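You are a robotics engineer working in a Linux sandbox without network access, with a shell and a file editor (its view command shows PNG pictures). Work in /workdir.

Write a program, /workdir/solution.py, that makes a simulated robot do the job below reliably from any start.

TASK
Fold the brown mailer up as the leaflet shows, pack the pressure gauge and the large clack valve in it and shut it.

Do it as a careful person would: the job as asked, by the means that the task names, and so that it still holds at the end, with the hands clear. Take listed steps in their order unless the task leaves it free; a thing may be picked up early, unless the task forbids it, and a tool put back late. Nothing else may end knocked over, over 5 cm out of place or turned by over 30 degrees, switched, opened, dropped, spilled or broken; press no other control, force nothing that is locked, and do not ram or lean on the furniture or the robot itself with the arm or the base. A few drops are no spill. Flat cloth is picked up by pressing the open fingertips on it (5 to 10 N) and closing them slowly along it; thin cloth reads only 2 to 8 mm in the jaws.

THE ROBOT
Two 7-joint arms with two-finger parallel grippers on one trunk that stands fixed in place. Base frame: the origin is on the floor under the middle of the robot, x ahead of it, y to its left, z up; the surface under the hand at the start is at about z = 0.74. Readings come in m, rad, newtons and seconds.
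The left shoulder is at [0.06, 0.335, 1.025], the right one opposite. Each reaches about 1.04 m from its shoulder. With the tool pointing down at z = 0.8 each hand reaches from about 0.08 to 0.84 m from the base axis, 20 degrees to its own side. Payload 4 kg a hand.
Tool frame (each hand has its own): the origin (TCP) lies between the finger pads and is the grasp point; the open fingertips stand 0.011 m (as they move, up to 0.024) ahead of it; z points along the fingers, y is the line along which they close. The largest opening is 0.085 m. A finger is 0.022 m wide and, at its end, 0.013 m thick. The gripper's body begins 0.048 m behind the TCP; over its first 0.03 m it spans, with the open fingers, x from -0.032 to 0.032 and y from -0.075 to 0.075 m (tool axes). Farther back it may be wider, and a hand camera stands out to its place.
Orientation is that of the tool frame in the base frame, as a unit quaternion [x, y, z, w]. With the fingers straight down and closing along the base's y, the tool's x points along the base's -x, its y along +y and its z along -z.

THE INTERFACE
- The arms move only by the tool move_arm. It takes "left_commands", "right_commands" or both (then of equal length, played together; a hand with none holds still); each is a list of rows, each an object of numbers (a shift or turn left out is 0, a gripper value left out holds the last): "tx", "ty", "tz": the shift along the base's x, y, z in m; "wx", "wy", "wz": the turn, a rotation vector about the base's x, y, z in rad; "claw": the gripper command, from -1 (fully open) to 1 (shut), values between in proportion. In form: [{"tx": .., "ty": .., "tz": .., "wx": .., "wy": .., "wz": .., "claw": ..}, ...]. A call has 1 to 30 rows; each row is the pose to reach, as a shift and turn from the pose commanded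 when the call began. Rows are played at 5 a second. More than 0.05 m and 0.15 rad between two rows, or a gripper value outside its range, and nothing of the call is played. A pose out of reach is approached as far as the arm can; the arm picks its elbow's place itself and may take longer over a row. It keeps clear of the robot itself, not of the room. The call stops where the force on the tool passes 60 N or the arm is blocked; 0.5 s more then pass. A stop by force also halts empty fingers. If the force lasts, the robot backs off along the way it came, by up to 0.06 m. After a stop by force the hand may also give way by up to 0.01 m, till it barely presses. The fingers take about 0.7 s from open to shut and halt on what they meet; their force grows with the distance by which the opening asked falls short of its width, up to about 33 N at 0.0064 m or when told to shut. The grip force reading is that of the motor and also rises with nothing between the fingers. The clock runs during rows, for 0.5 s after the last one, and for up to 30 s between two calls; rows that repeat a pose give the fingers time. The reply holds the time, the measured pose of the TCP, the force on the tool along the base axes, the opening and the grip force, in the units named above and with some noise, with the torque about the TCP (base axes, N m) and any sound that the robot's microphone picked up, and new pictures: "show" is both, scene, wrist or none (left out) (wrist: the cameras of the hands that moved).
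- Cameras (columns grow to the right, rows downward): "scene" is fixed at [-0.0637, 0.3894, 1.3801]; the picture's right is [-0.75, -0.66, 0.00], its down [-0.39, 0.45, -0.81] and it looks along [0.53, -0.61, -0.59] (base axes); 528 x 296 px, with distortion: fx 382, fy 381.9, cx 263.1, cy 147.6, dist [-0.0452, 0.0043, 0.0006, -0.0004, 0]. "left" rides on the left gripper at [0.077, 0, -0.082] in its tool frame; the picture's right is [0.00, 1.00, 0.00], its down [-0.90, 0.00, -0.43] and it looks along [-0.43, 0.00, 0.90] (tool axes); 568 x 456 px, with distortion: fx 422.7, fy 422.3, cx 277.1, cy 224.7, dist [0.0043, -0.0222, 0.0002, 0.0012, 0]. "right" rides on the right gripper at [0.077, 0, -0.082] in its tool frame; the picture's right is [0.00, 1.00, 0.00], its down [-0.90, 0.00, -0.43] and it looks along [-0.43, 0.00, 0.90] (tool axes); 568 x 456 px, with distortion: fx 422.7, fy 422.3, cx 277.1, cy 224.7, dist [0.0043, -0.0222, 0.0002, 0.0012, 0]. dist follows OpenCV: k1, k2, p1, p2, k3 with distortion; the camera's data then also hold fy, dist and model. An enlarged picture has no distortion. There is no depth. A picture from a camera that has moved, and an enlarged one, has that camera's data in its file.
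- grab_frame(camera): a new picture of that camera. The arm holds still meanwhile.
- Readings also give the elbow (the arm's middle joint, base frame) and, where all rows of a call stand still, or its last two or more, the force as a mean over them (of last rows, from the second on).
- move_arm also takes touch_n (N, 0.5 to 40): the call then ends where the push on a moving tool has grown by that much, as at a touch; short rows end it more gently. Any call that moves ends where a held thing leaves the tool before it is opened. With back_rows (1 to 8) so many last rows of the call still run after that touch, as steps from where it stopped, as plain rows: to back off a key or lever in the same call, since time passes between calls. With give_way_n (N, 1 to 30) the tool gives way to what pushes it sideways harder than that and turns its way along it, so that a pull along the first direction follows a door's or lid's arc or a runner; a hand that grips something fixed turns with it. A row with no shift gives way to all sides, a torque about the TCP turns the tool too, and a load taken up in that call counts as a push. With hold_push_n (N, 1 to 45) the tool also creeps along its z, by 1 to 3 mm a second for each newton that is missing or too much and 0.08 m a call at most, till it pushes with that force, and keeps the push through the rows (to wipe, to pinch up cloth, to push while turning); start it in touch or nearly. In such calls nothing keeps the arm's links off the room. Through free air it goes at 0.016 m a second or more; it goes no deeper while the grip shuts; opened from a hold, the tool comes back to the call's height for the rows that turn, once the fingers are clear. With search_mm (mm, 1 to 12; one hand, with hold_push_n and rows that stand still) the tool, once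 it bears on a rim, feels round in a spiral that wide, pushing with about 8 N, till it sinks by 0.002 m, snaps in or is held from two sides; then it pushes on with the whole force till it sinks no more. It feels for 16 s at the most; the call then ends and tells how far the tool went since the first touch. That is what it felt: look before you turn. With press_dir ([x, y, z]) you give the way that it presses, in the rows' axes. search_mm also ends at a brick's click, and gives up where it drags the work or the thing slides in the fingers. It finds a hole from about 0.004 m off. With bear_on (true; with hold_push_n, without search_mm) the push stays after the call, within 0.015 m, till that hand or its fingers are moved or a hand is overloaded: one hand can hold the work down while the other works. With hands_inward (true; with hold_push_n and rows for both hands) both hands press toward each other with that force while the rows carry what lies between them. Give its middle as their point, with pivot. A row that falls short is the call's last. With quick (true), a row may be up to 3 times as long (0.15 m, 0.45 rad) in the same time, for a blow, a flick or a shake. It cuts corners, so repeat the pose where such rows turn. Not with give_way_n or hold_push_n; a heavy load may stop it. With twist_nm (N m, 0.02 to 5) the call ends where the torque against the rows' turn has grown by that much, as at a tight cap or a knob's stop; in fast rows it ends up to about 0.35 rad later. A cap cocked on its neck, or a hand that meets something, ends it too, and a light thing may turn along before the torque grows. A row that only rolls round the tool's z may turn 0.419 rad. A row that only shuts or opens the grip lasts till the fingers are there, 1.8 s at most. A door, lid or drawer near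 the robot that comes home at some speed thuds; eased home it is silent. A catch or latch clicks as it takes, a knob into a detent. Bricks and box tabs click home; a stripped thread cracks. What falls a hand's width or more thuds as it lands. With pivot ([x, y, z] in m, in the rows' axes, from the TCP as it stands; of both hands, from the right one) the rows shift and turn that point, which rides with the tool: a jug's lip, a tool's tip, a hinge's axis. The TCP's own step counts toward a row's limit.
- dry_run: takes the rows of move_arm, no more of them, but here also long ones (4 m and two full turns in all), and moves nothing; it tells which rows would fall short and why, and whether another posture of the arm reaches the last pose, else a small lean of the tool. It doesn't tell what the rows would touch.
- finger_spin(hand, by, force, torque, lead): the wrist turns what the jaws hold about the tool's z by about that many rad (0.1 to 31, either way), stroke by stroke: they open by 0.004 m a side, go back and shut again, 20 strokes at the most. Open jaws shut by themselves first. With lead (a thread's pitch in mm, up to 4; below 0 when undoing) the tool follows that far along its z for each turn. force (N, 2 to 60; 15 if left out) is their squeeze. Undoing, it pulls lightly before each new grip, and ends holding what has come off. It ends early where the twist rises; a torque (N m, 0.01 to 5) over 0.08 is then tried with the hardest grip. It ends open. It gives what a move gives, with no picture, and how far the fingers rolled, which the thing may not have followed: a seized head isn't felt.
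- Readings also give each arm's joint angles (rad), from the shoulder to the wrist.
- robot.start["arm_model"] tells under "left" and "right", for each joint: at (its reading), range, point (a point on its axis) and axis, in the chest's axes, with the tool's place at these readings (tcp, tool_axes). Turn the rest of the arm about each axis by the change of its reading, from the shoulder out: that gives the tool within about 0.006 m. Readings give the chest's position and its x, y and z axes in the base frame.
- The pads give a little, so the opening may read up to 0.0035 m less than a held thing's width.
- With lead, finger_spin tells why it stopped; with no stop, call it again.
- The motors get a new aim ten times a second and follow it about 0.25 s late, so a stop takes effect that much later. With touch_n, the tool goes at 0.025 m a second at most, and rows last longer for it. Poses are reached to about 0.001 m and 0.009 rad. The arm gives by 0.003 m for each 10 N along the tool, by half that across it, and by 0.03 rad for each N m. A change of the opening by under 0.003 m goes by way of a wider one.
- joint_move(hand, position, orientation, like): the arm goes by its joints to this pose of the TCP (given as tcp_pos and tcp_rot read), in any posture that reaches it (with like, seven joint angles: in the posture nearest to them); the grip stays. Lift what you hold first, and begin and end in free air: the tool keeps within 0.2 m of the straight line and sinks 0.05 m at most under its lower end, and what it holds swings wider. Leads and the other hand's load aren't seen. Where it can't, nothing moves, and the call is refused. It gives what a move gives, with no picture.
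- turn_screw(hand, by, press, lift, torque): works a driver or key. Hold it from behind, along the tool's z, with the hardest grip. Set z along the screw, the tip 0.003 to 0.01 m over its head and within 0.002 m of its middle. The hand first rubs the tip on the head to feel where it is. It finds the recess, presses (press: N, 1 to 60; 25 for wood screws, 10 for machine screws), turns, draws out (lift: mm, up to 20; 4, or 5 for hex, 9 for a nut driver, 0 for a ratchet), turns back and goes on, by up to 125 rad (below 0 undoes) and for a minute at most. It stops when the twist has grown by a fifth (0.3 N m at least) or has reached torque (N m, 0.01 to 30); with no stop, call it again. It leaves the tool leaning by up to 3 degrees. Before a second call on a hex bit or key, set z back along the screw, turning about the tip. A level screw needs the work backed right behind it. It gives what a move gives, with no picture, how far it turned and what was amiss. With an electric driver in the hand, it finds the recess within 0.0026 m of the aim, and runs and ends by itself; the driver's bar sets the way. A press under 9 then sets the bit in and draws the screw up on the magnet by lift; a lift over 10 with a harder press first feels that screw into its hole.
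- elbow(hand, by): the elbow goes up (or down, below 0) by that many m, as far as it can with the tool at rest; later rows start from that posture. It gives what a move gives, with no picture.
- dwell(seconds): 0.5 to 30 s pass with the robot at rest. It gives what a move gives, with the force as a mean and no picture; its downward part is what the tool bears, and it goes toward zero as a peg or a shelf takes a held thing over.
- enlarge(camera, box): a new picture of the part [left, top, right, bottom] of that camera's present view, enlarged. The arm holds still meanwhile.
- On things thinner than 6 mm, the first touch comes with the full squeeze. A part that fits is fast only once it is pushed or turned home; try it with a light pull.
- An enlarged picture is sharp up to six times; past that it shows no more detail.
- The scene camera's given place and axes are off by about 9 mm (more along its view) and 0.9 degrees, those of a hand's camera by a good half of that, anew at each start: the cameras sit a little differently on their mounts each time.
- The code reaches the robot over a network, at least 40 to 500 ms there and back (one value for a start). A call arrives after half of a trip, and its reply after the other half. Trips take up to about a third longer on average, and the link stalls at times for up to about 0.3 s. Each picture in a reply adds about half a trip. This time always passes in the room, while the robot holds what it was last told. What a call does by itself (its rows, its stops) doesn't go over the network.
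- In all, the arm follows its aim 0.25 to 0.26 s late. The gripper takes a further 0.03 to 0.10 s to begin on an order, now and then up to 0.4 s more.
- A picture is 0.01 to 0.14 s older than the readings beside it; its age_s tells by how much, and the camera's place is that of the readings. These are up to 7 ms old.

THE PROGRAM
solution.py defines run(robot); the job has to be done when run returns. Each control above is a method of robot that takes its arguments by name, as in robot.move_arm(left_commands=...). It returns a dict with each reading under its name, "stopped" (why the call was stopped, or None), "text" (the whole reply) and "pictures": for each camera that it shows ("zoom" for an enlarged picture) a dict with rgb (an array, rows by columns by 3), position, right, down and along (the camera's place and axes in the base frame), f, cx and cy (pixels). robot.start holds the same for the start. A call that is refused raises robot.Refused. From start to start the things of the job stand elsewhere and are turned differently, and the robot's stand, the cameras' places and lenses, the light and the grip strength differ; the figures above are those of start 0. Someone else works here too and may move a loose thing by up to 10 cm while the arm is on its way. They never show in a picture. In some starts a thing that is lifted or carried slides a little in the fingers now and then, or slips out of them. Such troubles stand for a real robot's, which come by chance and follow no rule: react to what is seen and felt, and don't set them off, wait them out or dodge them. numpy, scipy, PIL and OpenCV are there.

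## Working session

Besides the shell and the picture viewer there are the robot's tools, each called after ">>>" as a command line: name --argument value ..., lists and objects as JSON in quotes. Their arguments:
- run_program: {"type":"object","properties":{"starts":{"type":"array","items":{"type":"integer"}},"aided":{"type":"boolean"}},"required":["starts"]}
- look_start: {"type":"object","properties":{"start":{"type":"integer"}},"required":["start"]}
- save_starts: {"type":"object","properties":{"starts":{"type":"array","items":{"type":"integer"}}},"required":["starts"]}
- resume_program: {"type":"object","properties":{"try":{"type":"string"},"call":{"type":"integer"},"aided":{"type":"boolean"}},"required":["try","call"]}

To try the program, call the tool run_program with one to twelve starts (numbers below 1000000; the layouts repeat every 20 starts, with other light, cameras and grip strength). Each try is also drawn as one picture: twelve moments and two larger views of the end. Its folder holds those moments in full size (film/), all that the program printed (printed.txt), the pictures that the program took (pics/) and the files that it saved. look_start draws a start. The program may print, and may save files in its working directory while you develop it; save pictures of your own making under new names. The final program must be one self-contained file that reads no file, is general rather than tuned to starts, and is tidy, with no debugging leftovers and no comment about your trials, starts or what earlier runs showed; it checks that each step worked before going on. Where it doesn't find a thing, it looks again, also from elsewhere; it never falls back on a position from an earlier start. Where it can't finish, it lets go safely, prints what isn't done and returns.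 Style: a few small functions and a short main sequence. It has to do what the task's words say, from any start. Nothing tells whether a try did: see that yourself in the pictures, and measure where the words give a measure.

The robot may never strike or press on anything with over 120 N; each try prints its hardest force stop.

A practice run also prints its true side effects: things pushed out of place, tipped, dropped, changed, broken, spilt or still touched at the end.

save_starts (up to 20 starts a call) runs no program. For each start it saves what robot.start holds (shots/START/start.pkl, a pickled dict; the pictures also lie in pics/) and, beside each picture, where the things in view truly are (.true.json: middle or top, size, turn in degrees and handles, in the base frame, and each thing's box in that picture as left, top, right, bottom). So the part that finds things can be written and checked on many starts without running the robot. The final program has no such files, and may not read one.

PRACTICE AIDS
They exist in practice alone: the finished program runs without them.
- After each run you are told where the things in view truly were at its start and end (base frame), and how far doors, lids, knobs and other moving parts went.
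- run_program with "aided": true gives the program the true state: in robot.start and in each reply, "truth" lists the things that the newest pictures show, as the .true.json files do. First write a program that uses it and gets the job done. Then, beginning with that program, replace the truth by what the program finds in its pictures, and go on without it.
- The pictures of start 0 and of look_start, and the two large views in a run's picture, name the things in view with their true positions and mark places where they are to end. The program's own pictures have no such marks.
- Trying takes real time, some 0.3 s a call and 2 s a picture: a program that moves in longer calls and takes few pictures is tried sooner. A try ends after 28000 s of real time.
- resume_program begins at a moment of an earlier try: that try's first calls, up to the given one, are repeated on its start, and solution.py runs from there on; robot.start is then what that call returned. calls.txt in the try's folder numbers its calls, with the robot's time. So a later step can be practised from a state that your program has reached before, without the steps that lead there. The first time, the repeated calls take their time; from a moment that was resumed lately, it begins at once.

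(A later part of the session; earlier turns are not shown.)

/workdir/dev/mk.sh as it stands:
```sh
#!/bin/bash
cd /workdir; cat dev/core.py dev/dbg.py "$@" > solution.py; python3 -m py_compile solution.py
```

```bash
cd /workdir; ls; ls src; wc -l src/*.py solution.py; cat src/mk.sh
```

```text
__pycache__
dev
my
pics
runs
shots
solution.py
src
start0
a_core.py
b_eyes.py
c_place.py
d_fold.py
e_main.py
mk.sh
shim.py
   214 src/a_core.py
   229 src/b_eyes.py
   236 src/c_place.py
   380 src/d_fold.py
    43 src/e_main.py
    39 src/shim.py
  1141 solution.py
  2282 total
#!/bin/sh
cd /workdir; cat src/a_core.py src/b_eyes.py src/c_place.py src/d_fold.py src/e_main.py > solution.py
[ "$1" = dbg ] && cat src/shim.py >> solution.py
[ -n "$2" ] && cat "$2" >> solution.py
python3 -m py_compile solution.py; wc -l solution.py
```

```bash
cd /workdir; cat src/a_core.py src/b_eyes.py
```

```text
"""Folds the brown mailer, packs the pressure gauge and the clack valve in it and shuts it.

Lengths are in mm and angles in degrees. Most moves are given in the box frame: its origin lies on the table under the
middle of the mailer's floor, X points to the right side wall and Y to the lid.
"""
import re
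from contextlib import suppress
from functools import partial

import cv2
import numpy as np
from numpy.linalg import norm
from scipy.optimize import least_squares
from scipy.spatial.transform import Rotation as Rot

TABLE = 740.
HANDS = ('left', 'right')
SIDE = {'left': -1, 'right': 1}
HAND = {-1: 'left', 1: 'right'}
SHOULDER = {'left': np.array([60., 335, 1025 - TABLE]), 'right': np.array([60., -335, 1025 - TABLE])}
POSTURE = [-0.2, 0.3, -0.4, 1.5, 0.1, 1.4, 2.4]
DOWN = Rot.from_quat([0, 1, 0, 0])
UP = np.array([0., 0, 1])
LEVEL = np.array([1., 1, 0])


class NotDone(Exception):
    """A step has not worked."""


def check(ok, trouble):
    if not ok:
        raise NotDone(trouble)


def until_done(step, trouble, times=3):
    """Repeats a step, which is told the number of its attempt, until it reports success."""
    check(any(step(attempt) for attempt in range(times)), trouble)


def vec(*a):
    return np.array(a, float)


def unit(v):
    return np.asarray(v, float) / norm(v)


def sind(a):
    return np.sin(np.radians(a))


def cosd(a):
    return np.cos(np.radians(a))


def turn(x=0., y=0., z=0.):
    return Rot.from_rotvec([x, y, z], degrees=True)


def placed(pose, points):
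    """Points of a frame with this x, y and yaw, in the base frame."""
    return np.asarray(points) @ turn(z=pose[2]).as_matrix().T + [pose[0], pose[1], 0]


# ---------------------------------------------------------------- moving the arms

def tool(spin=0., lean_x=0., lean_y=0.):
    """Tool axes in the box frame. Spin 0 closes along X with the camera in front; the wrist leans toward +X, +Y."""
    return turn(-lean_y, lean_x) * turn(z=90 + spin) * DOWN


def tip(gap=0., x=0., y=0.):
    """A point at the fingers' ends, in tool axes."""
    return vec(x, y, 24 - 13 * (gap / 85) ** 2)


def lean_and_spin(hand, R):
    """Splits an orientation into a lean and a spin that lies within the wrist's range."""
    z = -R.apply(UP)
    axis = np.cross(UP, z)
    lean = axis / max(norm(axis), 1e-9) * np.degrees(np.arccos(np.clip(z[2], -1, 1)))
    spin = (turn(*lean).inv() * R * DOWN.inv()).as_rotvec(degrees=True)[2]
    low = -50 if hand == 'left' else -310
    return vec(lean[0], lean[1], (spin - low) % 360 + low)


class Arms:
    """Moves points of the tools along paths in the box frame. Heights count from the table."""

    def __init__(self, robot):
        self.robot, self.reply, self.box = robot, robot.start, vec(0, 0, -90)
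        self.aim = {h: self.measured(h) for h in HANDS}
        self.grip, self.pressing, self.clicks = {h: 85. for h in HANDS}, {}, 0

    @property
    def axes(self):
        return turn(z=self.box[2])

    def local(self, p):
        return self.axes.inv().apply(p - self.box * LEVEL)

    def measured(self, hand):
        return 1000 * vec(*self.reply[hand + '_tcp_pos']) - TABLE * UP, Rot.from_quat(self.reply[hand + '_tcp_rot'])

    def gap(self, hand):
        return 1000 * self.reply[hand + '_finger_gap']

    def force(self, hand):
        return self.axes.inv().apply(self.reply[hand + '_ft_force'])

    def where(self, hand, point=tip(), aimed=False):
        p, R = self.aim[hand] if aimed else self.measured(hand)
        return self.local(p + R.apply(point))

    def turned(self, hand):
        return self.axes.inv() * self.aim[hand][1]

    def settle(self, *hands):
        """Counts later moves from the measured pose, which takes out the arm's standing error."""
        self.aim.update({h: self.measured(h) for h in hands})

    def unwind(self):
        """Gives the arms a posture with the elbows up, from which each wrist is free to spin its own way round."""
        for hand, s in SIDE.items():
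            self.reply = self.robot.joint_move(hand=hand, position=[0.45, -0.28 * s, 1.09], like=POSTURE,
                                               orientation=list((turn(z=-30 * s) * DOWN).as_quat()))
        self.settle(*HANDS)

    def row(self, p, R, point, gap):
        return placed(self.box, p - R.apply(point)), self.axes * R, gap

    def rows(self, hand, poses, point=tip(), gap=None, pace=35.):
        """Cuts a path into rows of at most pace mm."""
        p, R = self.aim[hand]
        a, q0, rows = p + R.apply(point), lean_and_spin(hand, R), []
        for p, R in poses:
            b, q1 = placed(self.box, p), lean_and_spin(hand, self.axes * R)
            n = int(max(norm(b - a) / pace, norm(q1 - q0) / 6)) + 1
            for k in np.arange(1, n + 1) / n:
                q = q0 + (q1 - q0) * k
                R = turn(q[0], q[1]) * turn(z=q[2]) * DOWN
                rows.append((a + (b - a) * k - R.apply(point), R, gap))
            a, q0 = b, q1
        return rows

    def command(self, hand, p, R, gap):
        values = [*(p - self.aim[hand][0]) / 1000, *(R * self.aim[hand][1].inv()).as_rotvec()]
        values += [] if gap is None else [np.clip(1 - gap / 42.5, -1, 1)]
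        return dict(zip(('tx', 'ty', 'tz', 'wx', 'wy', 'wz', 'claw'), map(float, values)))

    def distance(self, rows, k):
        return sum(norm(rows[h][k][0] - self.aim[h][0]) + 300 * (rows[h][k][1] * self.aim[h][1].inv()).magnitude()
                   for h in rows)

    def send(self, rows, **options):
        self.reply = self.robot.move_arm(**{h + '_commands': [self.command(h, *row) for row in rows[h]] for h in rows},
                                         **options)
        self.clicks += self.reply['text'].count('click')
        for hand in rows:
            p, R, gap = rows[hand][-1]
            self.aim[hand], self.grip[hand] = (p, R), self.grip[hand] if gap is None else gap
        short = re.search(r'out of reach.*?row (\d+)', self.reply['text'])
        if self.reply['stopped'] or short or 'hold_push_n' in options:
            self.settle(*rows)
        return self.reply['stopped'], int(short[1]) if short else 30

    def play(self, rows, may_stop=False, **options):
        """Plays rows for one or both hands; False if stopped. Goes on after a short row or card that springs free."""
        count, first, springs = max(map(len, rows.values())), 0, 0
        rows = {h: r + r[-1:] * (count - len(r)) for h, r in rows.items()}
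        may_stop = may_stop or 'touch_n' in options or 'hold_push_n' in options
        while first < count:
            stop, played = self.send({h: rows[h][first:first + 30] for h in rows}, **options)
            if not stop:
                first += played
            elif 'left the tool' in stop and not may_stop and springs < 3:
                played = range(first, first + int(re.search(r'row (\d+)', stop)[1]))
                first, springs = min(played, key=lambda k: self.distance(rows, k)), springs + 1
            else:
                check(may_stop, 'the arm was stopped: ' + stop)
                return False
        return True

    def paths(self, poses, point=tip(), gap=None, pace=35., push=None, **options):
        if push is not None:
            options.update(hold_push_n=float(norm(push)), press_dir=list(self.axes.apply(unit(push))))
        return self.play({h: self.rows(h, poses[h], point, gap, pace) for h in poses}, **options)

    def path(self, hand, poses, point=tip(), **options):
        return self.paths({hand: poses}, point, **options)

    def go(self, hand, p, R, point=tip(), rest=0, **options):
        return self.path(hand, [(vec(*p), R)] * (1 + rest), point, **options)

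    def shift(self, hand, by, **options):
        return self.go(hand, self.where(hand, aimed=True) + by, self.turned(hand), **options)

    def dwell(self, seconds):
        self.reply = self.robot.dwell(seconds=seconds)

    def hold(self, hand, p, R, point, gap, force, slant=0.):
        """Presses the mailer down at p until release; the slant offsets the arm's sideways give."""
        self.path(hand, [(p + [30 * SIDE[hand], 0, 100], R), (p + 11 * UP, R)], point, gap=gap)
        self.go(hand, p - 6 * UP, R, point, touch_n=3)
        self.pressing[hand] = unit(slant * unit((self.local(SHOULDER[hand]) - p) * LEVEL) - UP)
        self.shift(hand, 0, rest=5, push=force * self.pressing[hand], bear_on=True)
        check(norm(self.where(hand, point) - p) < 12 and self.force(hand)[2] > force / 2, 'holding the mailer down')

    def release(self, hand, rise=60):
        clear = self.where(hand) - 45 * self.pressing.pop(hand)
        self.go(hand, clear, self.turned(hand), pace=15, rest=1)
        self.settle(hand)
        self.shift(hand, [30 * SIDE[hand], 0, rise])


# ---------------------------------------------------------------- seeing

# Right half of the blank: each panel's parent, the place of its crease, and its corners. The lid lies toward +Y.
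PANELS = {
    'floor': (None, None, [(0, -51.5), (83.5, -51.5), (83.5, 51.5), (0, 51.5)]),
    'front': ('floor', (0, -51.5), [(0, -51.5), (81, -51.5), (81, -112.4), (0, -112.4)]),
    'back': ('floor', (0, 51.5), [(0, 51.5), (81, 51.5), (81, 112.4), (0, 112.4)]),
    'lid': ('back', (0, 112.4), [(0, 112.4), (72, 112.4), (72, 212), (0, 212)]),
    'tuck': ('lid', (0, 212), [(0, 212), (68, 212), (67.5, 247), (63, 259), (50, 266.4), (0, 266.4)]),
    'wing': ('lid', (72, 0), [(72, 113), (85, 117), (100, 128), (124, 157), (124, 187), (72, 206)]),
    'front ear': ('front', (80, 0), [(80, -54), (127.3, -54), (127.3, -94), (104, -108.5), (80, -110)]),
    'back ear': ('back', (80, 0), [(80, 54), (127.3, 54), (127.3, 94), (104, 108.5), (80, 110)]),
    'outer': ('floor', (83.5, 0), [(83.5, -53), (144.5, -53), (144.5, 53), (83.5, 53)]),
    'strip': ('outer', (144.5, 0), [(144.5, -49), (151, -49), (151, 49), (144.5, 49)]),
    'inner': ('strip', (151, 0), [(151, -49), (210, -46), (210, 46), (151, 49)]),
}
FLAT = {}
BACK_CREASED = {'back': 14.5}
FRONT_UP = {**BACK_CREASED, 'front': 87, 'front ear': -12}
EARS_OUT = {'front': 87, 'back': 87, 'front ear': -12, 'back ear': -12}
WALLS = {'front': 87, 'back': 87, 'front ear': 85, 'back ear': 85}
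TRAY = {'front': 85, 'back': 85, 'front ear': 90, 'back ear': 90, 'outer': 90, 'strip': 90, 'inner': 90}
FLAPS = {**TRAY, 'wing': 95, 'tuck': 60}
AJAR = {**FLAPS, 'lid': 60}
SHUT = {**TRAY, 'back': 91, 'lid': 90, 'wing': 90, 'tuck': 90}

# Each thing's width across its x, and its look from above: discs and bars, each with its pinkness and warmth over wood.
THINGS = {
    'clack valve': (33, [((-16, -21), (3, 21), (0, 0.25)), ((3, -4), (17, 4), (-0.35, 0.55))]),
    'pressure gauge': (38, [((-4, -32), (4, 0), (-0.3, 0.5)), ((0, 0), 19, (-0.2, 0.3)), ((0, 0), 17, (0.13, -0.35))]),
}
LIKENESS = 0.62

# Flat card is pinker than wood, the foot of a wall also warmer and darker: weights and limits for such a step.
SUNLIT = vec(1, 0, 0), vec(1, 0.25, 0.9)
SHADED = vec(1, 0.6, -0.15), vec(1, 0.7, 0.9)

CELL = 4
PLAN = np.stack([*np.meshgrid(np.arange(0, 960, CELL), np.arange(-720, 560, CELL)), np.zeros((320, 240))], -1)


def panels(angles):
    """Yields each panel's name and the corners of its two faces, with the creases at these angles."""
    for name, (_, _, corners) in PANELS.items():
        faces, link = np.array([(x, y, z) for z in (0, 3) for x, y in corners], float), name
        while link != 'floor':
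            parent, crease, _ = PANELS[link]
            fold, pivot = turn(*np.cross(unit([*crease, 0]), UP) * angles.get(link, 0)), vec(*crease, 1.5)
            faces, link = fold.apply(faces - pivot) + pivot, parent
        for s in (-1, 1):
            yield name, (faces * [s, 1, 1]).reshape(2, -1, 3)


def sure_edges(angles):
    """Yields the edges of the panels that lie flat; once the sides are up, the walls' feet and the sides' ends."""
    for name, faces in panels(angles):
        lying = name != 'floor' and faces[..., 2].max() < 5
        for a, b in zip(faces.reshape(-1, 3), np.roll(faces, 1, 1).reshape(-1, 3)):
            if lying or 'outer' in angles and (name == 'outer' or max(a[2], b[2]) < 5):
                yield a, b


def cells(points):
    """Columns and rows in the plan of the table."""
    return np.int32(np.round((np.asarray(points)[..., :2] - PLAN[0, 0, :2]) / CELL))


def cover(*poses):
    """The cells of the plan that the flat blank covers in these poses."""
    mask = np.zeros(PLAN.shape[:2], np.uint8)
    for _, faces in panels(FLAT):
        for pose in poses:
            cv2.fillConvexPoly(mask, cells(placed(pose, faces[0])), 1)
    return mask


def distance_from(mask):
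    return CELL * cv2.distanceTransform(np.uint8(mask == 0), cv2.DIST_L2, 5)


def slopes(image):
    return np.nan_to_num(np.stack(np.gradient(cv2.GaussianBlur(np.float32(image), (0, 0), 1), axis=(0, 1)), -1))


class Camera:
    """What is learnt about a hand's camera: how it sits on its mount, and how the table's wood looks to it."""

    def __init__(self):
        self.mount, self.wood = np.zeros(6), None


class View:
    """A picture as pinkness, warmth and brightness. The first two don't change in shadow."""

    def __init__(self, picture, camera):
        self.lens, self.camera = picture, camera
        self.position = 1000 * vec(*picture['position']) - TABLE * UP
        self.axes = np.array([picture[k] for k in ('right', 'down', 'along')], float).T
        light = np.log(cv2.GaussianBlur(picture['rgb'].astype(np.float32), (0, 0), 0.8) + 2)
        self.colour = light @ np.float32([[1, 1, 1 / 3], [-2, 0, 1 / 3], [1, -1, 1 / 3]])

    def project(self, points):
        lens, mount = self.lens, self.camera.mount
        p = turn(*mount[3:]).apply((points.reshape(-1, 3) - self.position) @ self.axes - mount[:3])
        x, y = np.clip(p[:, :2].T / np.maximum(p[:, 2], 1), -1.2, 1.2)
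        (k1, k2, p1, p2, k3), r2 = lens['dist'], x * x + y * y
        k = 1 + r2 * (k1 + r2 * (k2 + r2 * k3))
        u = lens['cx'] + lens['f'] * (x * k + 2 * p1 * x * y + p2 * (r2 + 2 * x * x))
        v = lens['cy'] + lens['fy'] * (y * k + 2 * p2 * x * y + p1 * (r2 + 2 * y * y))
        return np.stack([u, v], -1).reshape(*points.shape[:-1], 2)

    def at(self, pixels):
        return cv2.remap(self.colour, np.float32(pixels), None, cv2.INTER_LINEAR, borderValue=[np.nan] * 3)

    def plan(self):
        return self.at(self.project(PLAN))

    def mask(self, pose, parts, scale=1):
        mask = np.zeros(scale * np.array(self.colour.shape[:2]), np.uint8)
        for _, faces in parts:
            corners = self.project(placed(pose, faces.reshape(-1, 3)))
            cv2.fillConvexPoly(mask, cv2.convexHull(np.int32(16 * scale * corners)), 1, shift=4)
        return mask

    def outline(self, pose, angles):
        """Points where sure edges form the mailer's outline in this view, with their pixels and outward normals."""
        points, along = np.array([(a + unit(b - a) * t, unit(b - a)) for a, b in sure_edges(angles)
                                  for t in np.arange(3, norm(b - a) - 2, 5)]).transpose(1, 0, 2)
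        pixels, mask = self.project(placed(pose, points)), self.mask(pose, panels(angles), 2)
        normals = (self.project(placed(pose, points + along)) - pixels)[:, ::-1] * [1, -1]
        normals /= norm(normals, axis=1, keepdims=True) + 1e-9

        def covered(d):
            return cv2.remap(mask, np.float32(2 * (pixels + d * normals))[None], None, cv2.INTER_NEAREST)[0] > 0

        normals[~covered(-3)] *= -1
        keep = covered(-3) & ~covered(1.2) & ~covered(8)
        return points[keep], pixels[keep], normals[keep]

    def edges(self, pose, angles, reach):
        """Moves each point of the outline, by up to reach pixels, to the step from card to wood."""
        points, pixels, normals = self.outline(pose, angles)
        if len(points) == 0:
            return points, pixels, normals
        offsets = np.arange(-reach - 5, reach + 5.1, 0.5)
        lines = pixels[:, None] + normals[:, None] * offsets[:, None]
        across = np.mean([self.at(lines + d * normals[:, None, ::-1] * [1, -1]) for d in (-2, 0, 2)], 0)
        step = cv2.filter2D(across, -1, np.float32([[1] * 10 + [0] + [-1] * 10]) / 10)[:, 10:-10]
        weights, limits = SHADED if 'outer' in angles else SUNLIT
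        score = np.nan_to_num(step @ weights * (abs(step) < limits).all(2))
        found = np.isfinite(step).all((1, 2)) & (score.max(1) > 0.04)
        return points[found], (pixels + normals * offsets[10 + score.argmax(1), None])[found], normals[found]

    def beside(self, pose, angles):
        return cv2.dilate(self.mask(pose, panels(angles)), np.ones((15, 15))) == 0

    def left_behind(self, pose, before, after):
        """Whether the former place of any panel still shows card."""
        pink, warm, bright = np.moveaxis(cv2.blur(self.colour, (5, 5)) - self.camera.wood, 2, 0)
        card, bare = (pink > 0.06) & (abs(warm) < 0.25) & (bright > -1.2), self.beside(pose, after)
        places = [bare & (self.mask(pose, [part]) > 0) for part in panels(before)]
        return any(place.sum() > 150 and card[place].mean() > 0.7 for place in places)

    def lid_is_down(self, pose):
        """Whether wood, which is less pink than the lid, shows where the lid would stand ajar."""
        down, ajar = (self.mask(pose, [part for part in panels(a) if part[0] == 'lid']) > 0 for a in (SHUT, AJAR))
        pink = self.colour[..., 0]
        return np.median(pink[down]) - np.median(pink[ajar & self.beside(pose, SHUT)]) > 0.05

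    def find(self, name):
        """The best match for a thing that lies on wood or card: its score, place and yaw."""
        height = self.position[2]
        x, y = np.meshgrid(np.arange(-60, 1.2 * height, 2), np.arange(-0.9 * height, 0.9 * height, 2))
        ahead = np.degrees(np.arctan2(*self.axes[1::-1, 2]))
        grid = placed((*self.position[:2], ahead), np.dstack([x, y, 0 * x + 10]))
        colour = np.float32(self.at(self.project(grid)) - self.camera.wood)
        on_wood = cv2.blur(np.float32(abs(colour[..., 1]) < 0.3), (37, 37))[18:-18, 18:-18] > 0.6
        colour = np.clip(np.nan_to_num(colour[..., :2]), -0.6, 0.6) * (colour[..., 2:] > -1.2)
        scores = {thing: on_wood * np.array([cv2.matchTemplate(colour, sketch(thing, yaw), cv2.TM_CCOEFF_NORMED)
                                             for yaw in range(0, 360, 8)]) for thing in THINGS}
        best_nearby = cv2.dilate(np.max(list(scores.values()), (0, 1)), np.ones((25, 25)))
        score = scores[name] * (scores[name] >= best_nearby)
        k, row, column = np.unravel_index(score.argmax(), score.shape)
        return score.max(), grid[row + 18, column + 18] * LEVEL, ahead + 8 * k


def sketch(name, yaw):
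    image = np.zeros((74, 74, 2), np.float32)
    for start, end, colour in THINGS[name][1]:
        draw = cv2.circle if np.isscalar(end) else cv2.rectangle
        draw(image, np.add(start, 37), end if np.isscalar(end) else np.add(end, 37), colour, -1)
    image = cv2.warpAffine(image, cv2.getRotationMatrix2D((37, 37), -yaw, 1), (74, 74))
    return cv2.resize(image, (37, 37), interpolation=cv2.INTER_AREA)


def search(views):
    """The pose at which the flat blank's outline best matches the steps in pinkness on the table."""
    field, found = 0, []
    for view in views:
        slope = slopes(view.plan())
        calm = (norm(slope[:, :, 1], axis=2) < 0.05) & (norm(slope[:, :, 2], axis=2) < 0.12)
        field = field + np.clip(slope[:, :, 0], -0.04, 0.04) * calm[..., None]
    for yaw in range(-180, 180, 4):
        shape = slopes(cover((*PLAN[70, 70, :2], yaw))[:141, :141])
        score = cv2.matchTemplate(np.float32(field), shape, cv2.TM_CCORR)
        row, column = np.unravel_index(score.argmax(), score.shape)
        found.append((score.max(), *PLAN[row + 70, column + 70, :2], yaw))
    return vec(*max(found)[1:])


def fit(views, pose, angles=FLAT, cameras=()):
    """Fits the mailer's pose, and the cameras' mounts, to its outline; also gives the share of it that agrees."""
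    for reach in (28, 14, 7, 4):
        marks, guess = [(view, *view.edges(pose, angles, reach)) for view in views], pose

        def misses(x):
            for k, camera in enumerate(cameras):
                camera.mount = x[3 + 6 * k:9 + 6 * k].copy()
            return np.concatenate([np.sum((view.project(placed(x, points)) - pixels) * normals, 1)
                                   for view, points, pixels, normals in marks if len(points)]
                                  + [camera.mount / [3, 3, 4, 0.4, 0.4, 0.4] for camera in cameras]
                                  + [(x[:3] - guess) / [30, 30, 8]])

        x = np.concatenate([pose, *[camera.mount for camera in cameras]])
        x = least_squares(misses, x, loss='cauchy', f_scale=reach / 5).x
        pose, agreeing = x[:3], np.sum(abs(misses(x)[:-len(x)]) < 2)
    return pose, agreeing / max(40, sum(len(view.outline(pose, angles)[0]) for view in views))
```

```bash
cd /workdir; cat src/c_place.py
```

```text
# ---------------------------------------------------------------- finding the mailer and the things

MIDDLE = vec(0, 45, 0)


def wrist_offset(hand, p):
    """From the shoulder to the wrist of an upright hand with its fingertips at p."""
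    return p + 334 * UP - SHOULDER[hand]


def least_spin(hand, places):
    """How far the hand must be spun, its own way round, to keep the wrist off its limit at these places."""
    return 20 + max(-SIDE[hand] * np.degrees(np.arctan2(*wrist_offset(hand, p)[1::-1])) for p in places)


class Job(Arms):
    """The arms, with their cameras and what these have seen of the table and the things on it."""

    def __init__(self, robot):
        super().__init__(robot)
        self.cameras, self.things = {h: Camera() for h in HANDS}, {}
        self.bare = self.edge = self.goal = None

    def upright(self, p, spin=0.):
        """The pose in the box frame of a hand that points down at p of the base frame."""
        return self.local(p), self.axes.inv() * turn(z=spin) * DOWN

    def look(self, places, spin=0.):
        """Brings open hands up, across and down to these places of the base frame and returns what they see."""
        rise, poses = {}, {}
        for hand, p in places.items():
            wrist, here = wrist_offset(hand, p), self.where(hand, tip(85), aimed=True)
            p = p - wrist * LEVEL * max(0, 1 - np.sqrt(680 ** 2 - wrist[2] ** 2) / norm(wrist * LEVEL))
            there, R = self.upright(p, -SIDE[hand] * max(spin, least_spin(hand, [p]) - 8))
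            top = max(here[2], there[2]) * UP
            rise[hand], poses[hand] = [(here * LEVEL + top, self.turned(hand))], [(there * LEVEL + top, R), (there, R)]
        self.paths(rise, tip(85))
        self.paths(poses, tip(85), gap=85)
        self.paths({h: poses[h][-1:] for h in poses}, tip(85), show='wrist')
        self.settle(*poses)
        return [View(self.reply['pictures'][h], self.cameras[h]) for h in poses]

    def look_at_mailer(self, ahead, height, hands=HANDS, spin=0.):
        return self.look({h: placed(self.box, MIDDLE) + [ahead, -170 * SIDE[h], height] for h in hands}, spin)


def find_blank(job):
    """Looks over the whole table for the flat blank."""
    views = []
    for x in (300, 520):
        views += job.look({h: vec(x, -70 - 200 * SIDE[h], 340) for h in HANDS})
    job.box = search(views)
    return views


def survey(job):
    """Finds the blank, calibrates the cameras on it, finds the things and the bare table, and picks the work place."""
    for _ in range(3):
        wide = find_blank(job)
        views = job.look_at_mailer(-60, 280) + job.look_at_mailer(40, 280, spin=180) + job.look_at_mailer(0, 200, spin=250)
        job.box, share = fit(wide + views, job.box, cameras=job.cameras.values())
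        if share > 0.3:
            break
    check(share > 0.3, 'finding the flat mailer')
    ring, plans = abs(distance_from(cover(job.box)) - 26) < 14, [(view.camera, view.plan()) for view in wide + views]
    for camera in job.cameras.values():
        camera.wood = np.nanmedian([plan[ring] for owner, plan in plans if owner is camera], (0, 1))
    bare = np.any([(abs(plan - camera.wood) < [0.07, 0.2, 1]).all(2) for camera, plan in plans], 0)
    locate(job, FLAT)
    for name in THINGS:
        score, job.things[name], _ = max((view.find(name) for view in wide[::2]), key=lambda found: found[0])
        if score < LIKENESS:
            sight(job, name)
    job.bare, job.edge, job.goal = work_place(cv2.medianBlur(np.uint8(bare), 5) > cover(job.box), job.box)


def locate(job, angles, hands=HANDS):
    """Measures where the mailer is, folded to these angles; searches more widely if it isn't where it was."""
    near = [vec(x, 0, 0) for x in (0, -14, 14)]
    far = [vec(x, y, 0) for x in range(-100, 101, 25) for y in range(-100, 101, 40)]
    for attempt in range(4):
        views = job.look_at_mailer(-85, 320 if attempt % 2 else 220, hands)
        pose, share = max((fit(views, job.box + shift, angles) for shift in (far if attempt % 2 else near)),
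                          key=lambda found: found[1])
        if share > (0.6 if 'front' in angles else 0.25) * (1 - attempt / 10):
            moved, job.box = norm(pose - job.box), pose
            if moved < 25:
                return views
        elif angles is FLAT and hands is HANDS and attempt % 2:
            find_blank(job)
    raise NotDone('finding the mailer again')


def sight(job, name):
    """Finds a thing's place and yaw from close above, searching the table if it isn't where it was."""
    lookouts = [job.things[name] + 260 * UP] + [vec(x, y, 300) for x, y in ((300, 200), (520, 200), (520, 0), (300, 0))]
    place = job.things[name] + 110 * UP
    for _ in range(12):
        score, p, yaw = job.look({'left': place - [20, 0, 0]})[0].find(name)
        if score > LIKENESS and norm(p + 110 * UP - place) < 45:
            job.things[name] = p
            return p, yaw
        if score < LIKENESS and not lookouts:
            break
        place = p + 110 * UP if score > LIKENESS else lookouts.pop(0)
    raise NotDone('finding the ' + name)


# ---------------------------------------------------------------- carrying the things

def pick(job, p, yaw, width):
    """Grips a thing across its width with the left hand and lifts it a little; False if the jaws miss it."""
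    least = least_spin('left', [p])
    (p, R), P = job.upright(p, (yaw - 90 - least) % 180 + least), tip(width)
    job.path('left', [(p + 110 * UP, R), (p + 28 * UP, R)], P, gap=width + 26)
    if job.go('left', p + 4 * UP, R, P, touch_n=5):
        job.shift('left', 0, gap=0, rest=3)
        if abs(job.gap('left') - width) < 3:
            return job.go('left', p + 28 * UP, R, P, may_stop=True)
    job.shift('left', 0, gap=width + 26, rest=2)
    return False


def carry(job, name, way, height, is_there):
    """Picks a thing up, takes it along way(its place) and sets it down at the end; again if it slips out."""
    width = THINGS[name][0]
    for _ in range(6):
        p, yaw = sight(job, name)
        if is_there(p):
            return
        if not pick(job, p, yaw, width):
            continue
        job.path('left', way(job.where('left', tip(width))), tip(width), pace=25, may_stop=True)
        if job.gap('left') > width - 5:
            job.shift('left', (height - job.where('left', tip(width))[2]) * UP, touch_n=4)
        job.things[name], held = placed(job.box, job.where('left', tip(width))) * LEVEL, job.gap('left') > width - 5
        job.shift('left', 0, gap=width + 8, rest=2)
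        job.shift('left', 85 * UP)
        if held and is_there(job.things[name]):
            return
    raise NotDone('carrying the ' + name)


def room_left(goal, way):
    """How far each cell of the plan lies from the blank on its way and from the hands at work on it."""
    busy = cover(*way)
    cv2.fillConvexPoly(busy, cells(placed(goal, [(0, -60, 0), (-250, -60, 0), (-250, 60, 0), (0, 60, 0)])), 1)
    cv2.circle(busy, cells(placed(goal, [-124, 60, 0])), 70 // CELL, 1, -1)
    return distance_from(busy)


def park(job, name, room):
    """Puts a thing on the nearest free spot of the table."""
    cost = norm(PLAN - job.things[name], axis=2) + 3 * np.maximum(PLAN[..., 0] - 600, 0)
    free = (room > 65) & (distance_from(~job.bare) > 38) & (PLAN[..., 1] > 0) & (PLAN[..., 0] < 700)
    for other in THINGS.keys() - {name}:
        free &= norm(PLAN - job.things[other], axis=2) > 85
    check(free.any(), 'finding room for the ' + name)
    spot = PLAN[free][cost[free].argmin()]
    end = job.upright(spot + 28 * UP, max(0, least_spin('left', [spot])))
    carry(job, name, lambda start: [end], 4, lambda p: norm(p - spot) < 8)


# ---------------------------------------------------------------- setting the blank out

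def work_place(bare, blank):
    """This table's bare part and near edge, and a pose for the blank: square, in easy reach and clear of the leaflet."""
    x, y = PLAN[0, :, 0], PLAN[:, 0, 1]
    edge, table = x[np.argmax(bare.sum(0) > 30)], bare | (distance_from(cover(blank)) < 10)
    left_end = max(y[table[:, abs(x - edge - 40) < 30].mean(1) > 0.5], default=y[-1])
    leaflet = min(x[(table[abs(y + 120) < 80].mean(0) < 0.6) & (x > edge + 300)], default=x[-1])
    return bare & (y <= left_end)[:, None], edge, vec(min(max(420, edge + 70), leaflet - 300), -120, -90)


def route(start, goal):
    """Poses that shift the blank's middle to its goal and then turn the blank about it."""
    a, b, sweep = placed(start, MIDDLE), placed(goal, MIDDLE), (goal[2] - start[2] + 180) % 360 - 180
    steps = [(p, start[2]) for p in np.linspace(a, b, int(norm(b - a) / 15) + 2)]
    steps += [(b, start[2] + yaw) for yaw in np.linspace(0, sweep, int(abs(sweep) / 5) + 2)]
    return [vec(*(p - turn(z=yaw).apply(MIDDLE))[:2], yaw) for p, yaw in steps]


def ease(way, corner, edge):
    """How many poses of the way the hands manage in this corner and the opposite one, and with what margin."""
    margins = []
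    for pose in way:
        left, right = placed(pose, [corner, -corner])
        reaches = vec(norm(wrist_offset('left', left)), norm(wrist_offset('right', right)))
        margin = min(*700 - reaches, *reaches - 240, left[1] - right[1], left[0] - edge, right[0] - edge)
        if margin < 0 or abs(pose[2] - way[0][2]) > 100:
            break
        margins.append(margin)
    return len(margins), min(margins, default=0)


def slide(job, way):
    """Slides the blank along its way, as far as two shut hands in opposite corners of its outline can take it."""
    corner = max((vec(139 * a, 68 * b, 0) for a in (-1, 1) for b in (-1, 1)), key=lambda c: ease(way, c, job.edge))
    way = way[:ease(way, corner, job.edge)[0]]
    check(len(way) > 1, 'reaching the flat mailer')
    above, along, sweep = {}, {}, way[-1][2] - way[0][2]
    for hand, pin in (('left', corner), ('right', -corner)):
        s, out = SIDE[hand], np.sign(pin)
        least = least_spin(hand, [placed(pose, pin) for pose in way]) + max(0, s * sweep)
        spin = -s * ((-s * (way[0][2] + 90) - least) % 180 + least) - way[0][2]
        places = [(way[0], pin + 5 * out), *[(pose, pin) for pose in way], (way[-1], pin - 3 * out)]
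        along[hand] = [job.upright(placed(pose, p - 1.2 * UP), spin + pose[2]) for pose, p in places]
        above[hand] = [(pin + 5 * out + z * UP, along[hand][0][1]) for z in (200, 60, 12, 12)]
    job.paths({h: above[h][:1] for h in HANDS}, gap=0, may_stop=True)
    job.paths({h: above[h][1:] for h in HANDS}, may_stop=True)
    job.settle(*HANDS)
    job.paths(along, may_stop=True)
    job.box = way[-1]


def at_work_place(job, slack=1):
    return norm(job.box[:2] - job.goal[:2]) < 7 * slack and abs((job.box[2] - job.goal[2] + 180) % 360 - 180) < 3 * slack


def set_out(job):
    """Brings the blank to the work place, after moving the things out of its way."""
    for _ in range(10):
        way = route(job.box, job.goal)
        room = room_left(job.goal, way)
        crowded = [name for name, p in job.things.items() if room[tuple(cells(p)[::-1])] < 55]
        if crowded:
            job.look({'right': vec(420, -380, 300)})
            park(job, crowded[0], room)
        elif at_work_place(job):
            return
        else:
            slide(job, way)
        locate(job, FLAT)
    raise NotDone('laying the flat mailer square')
```

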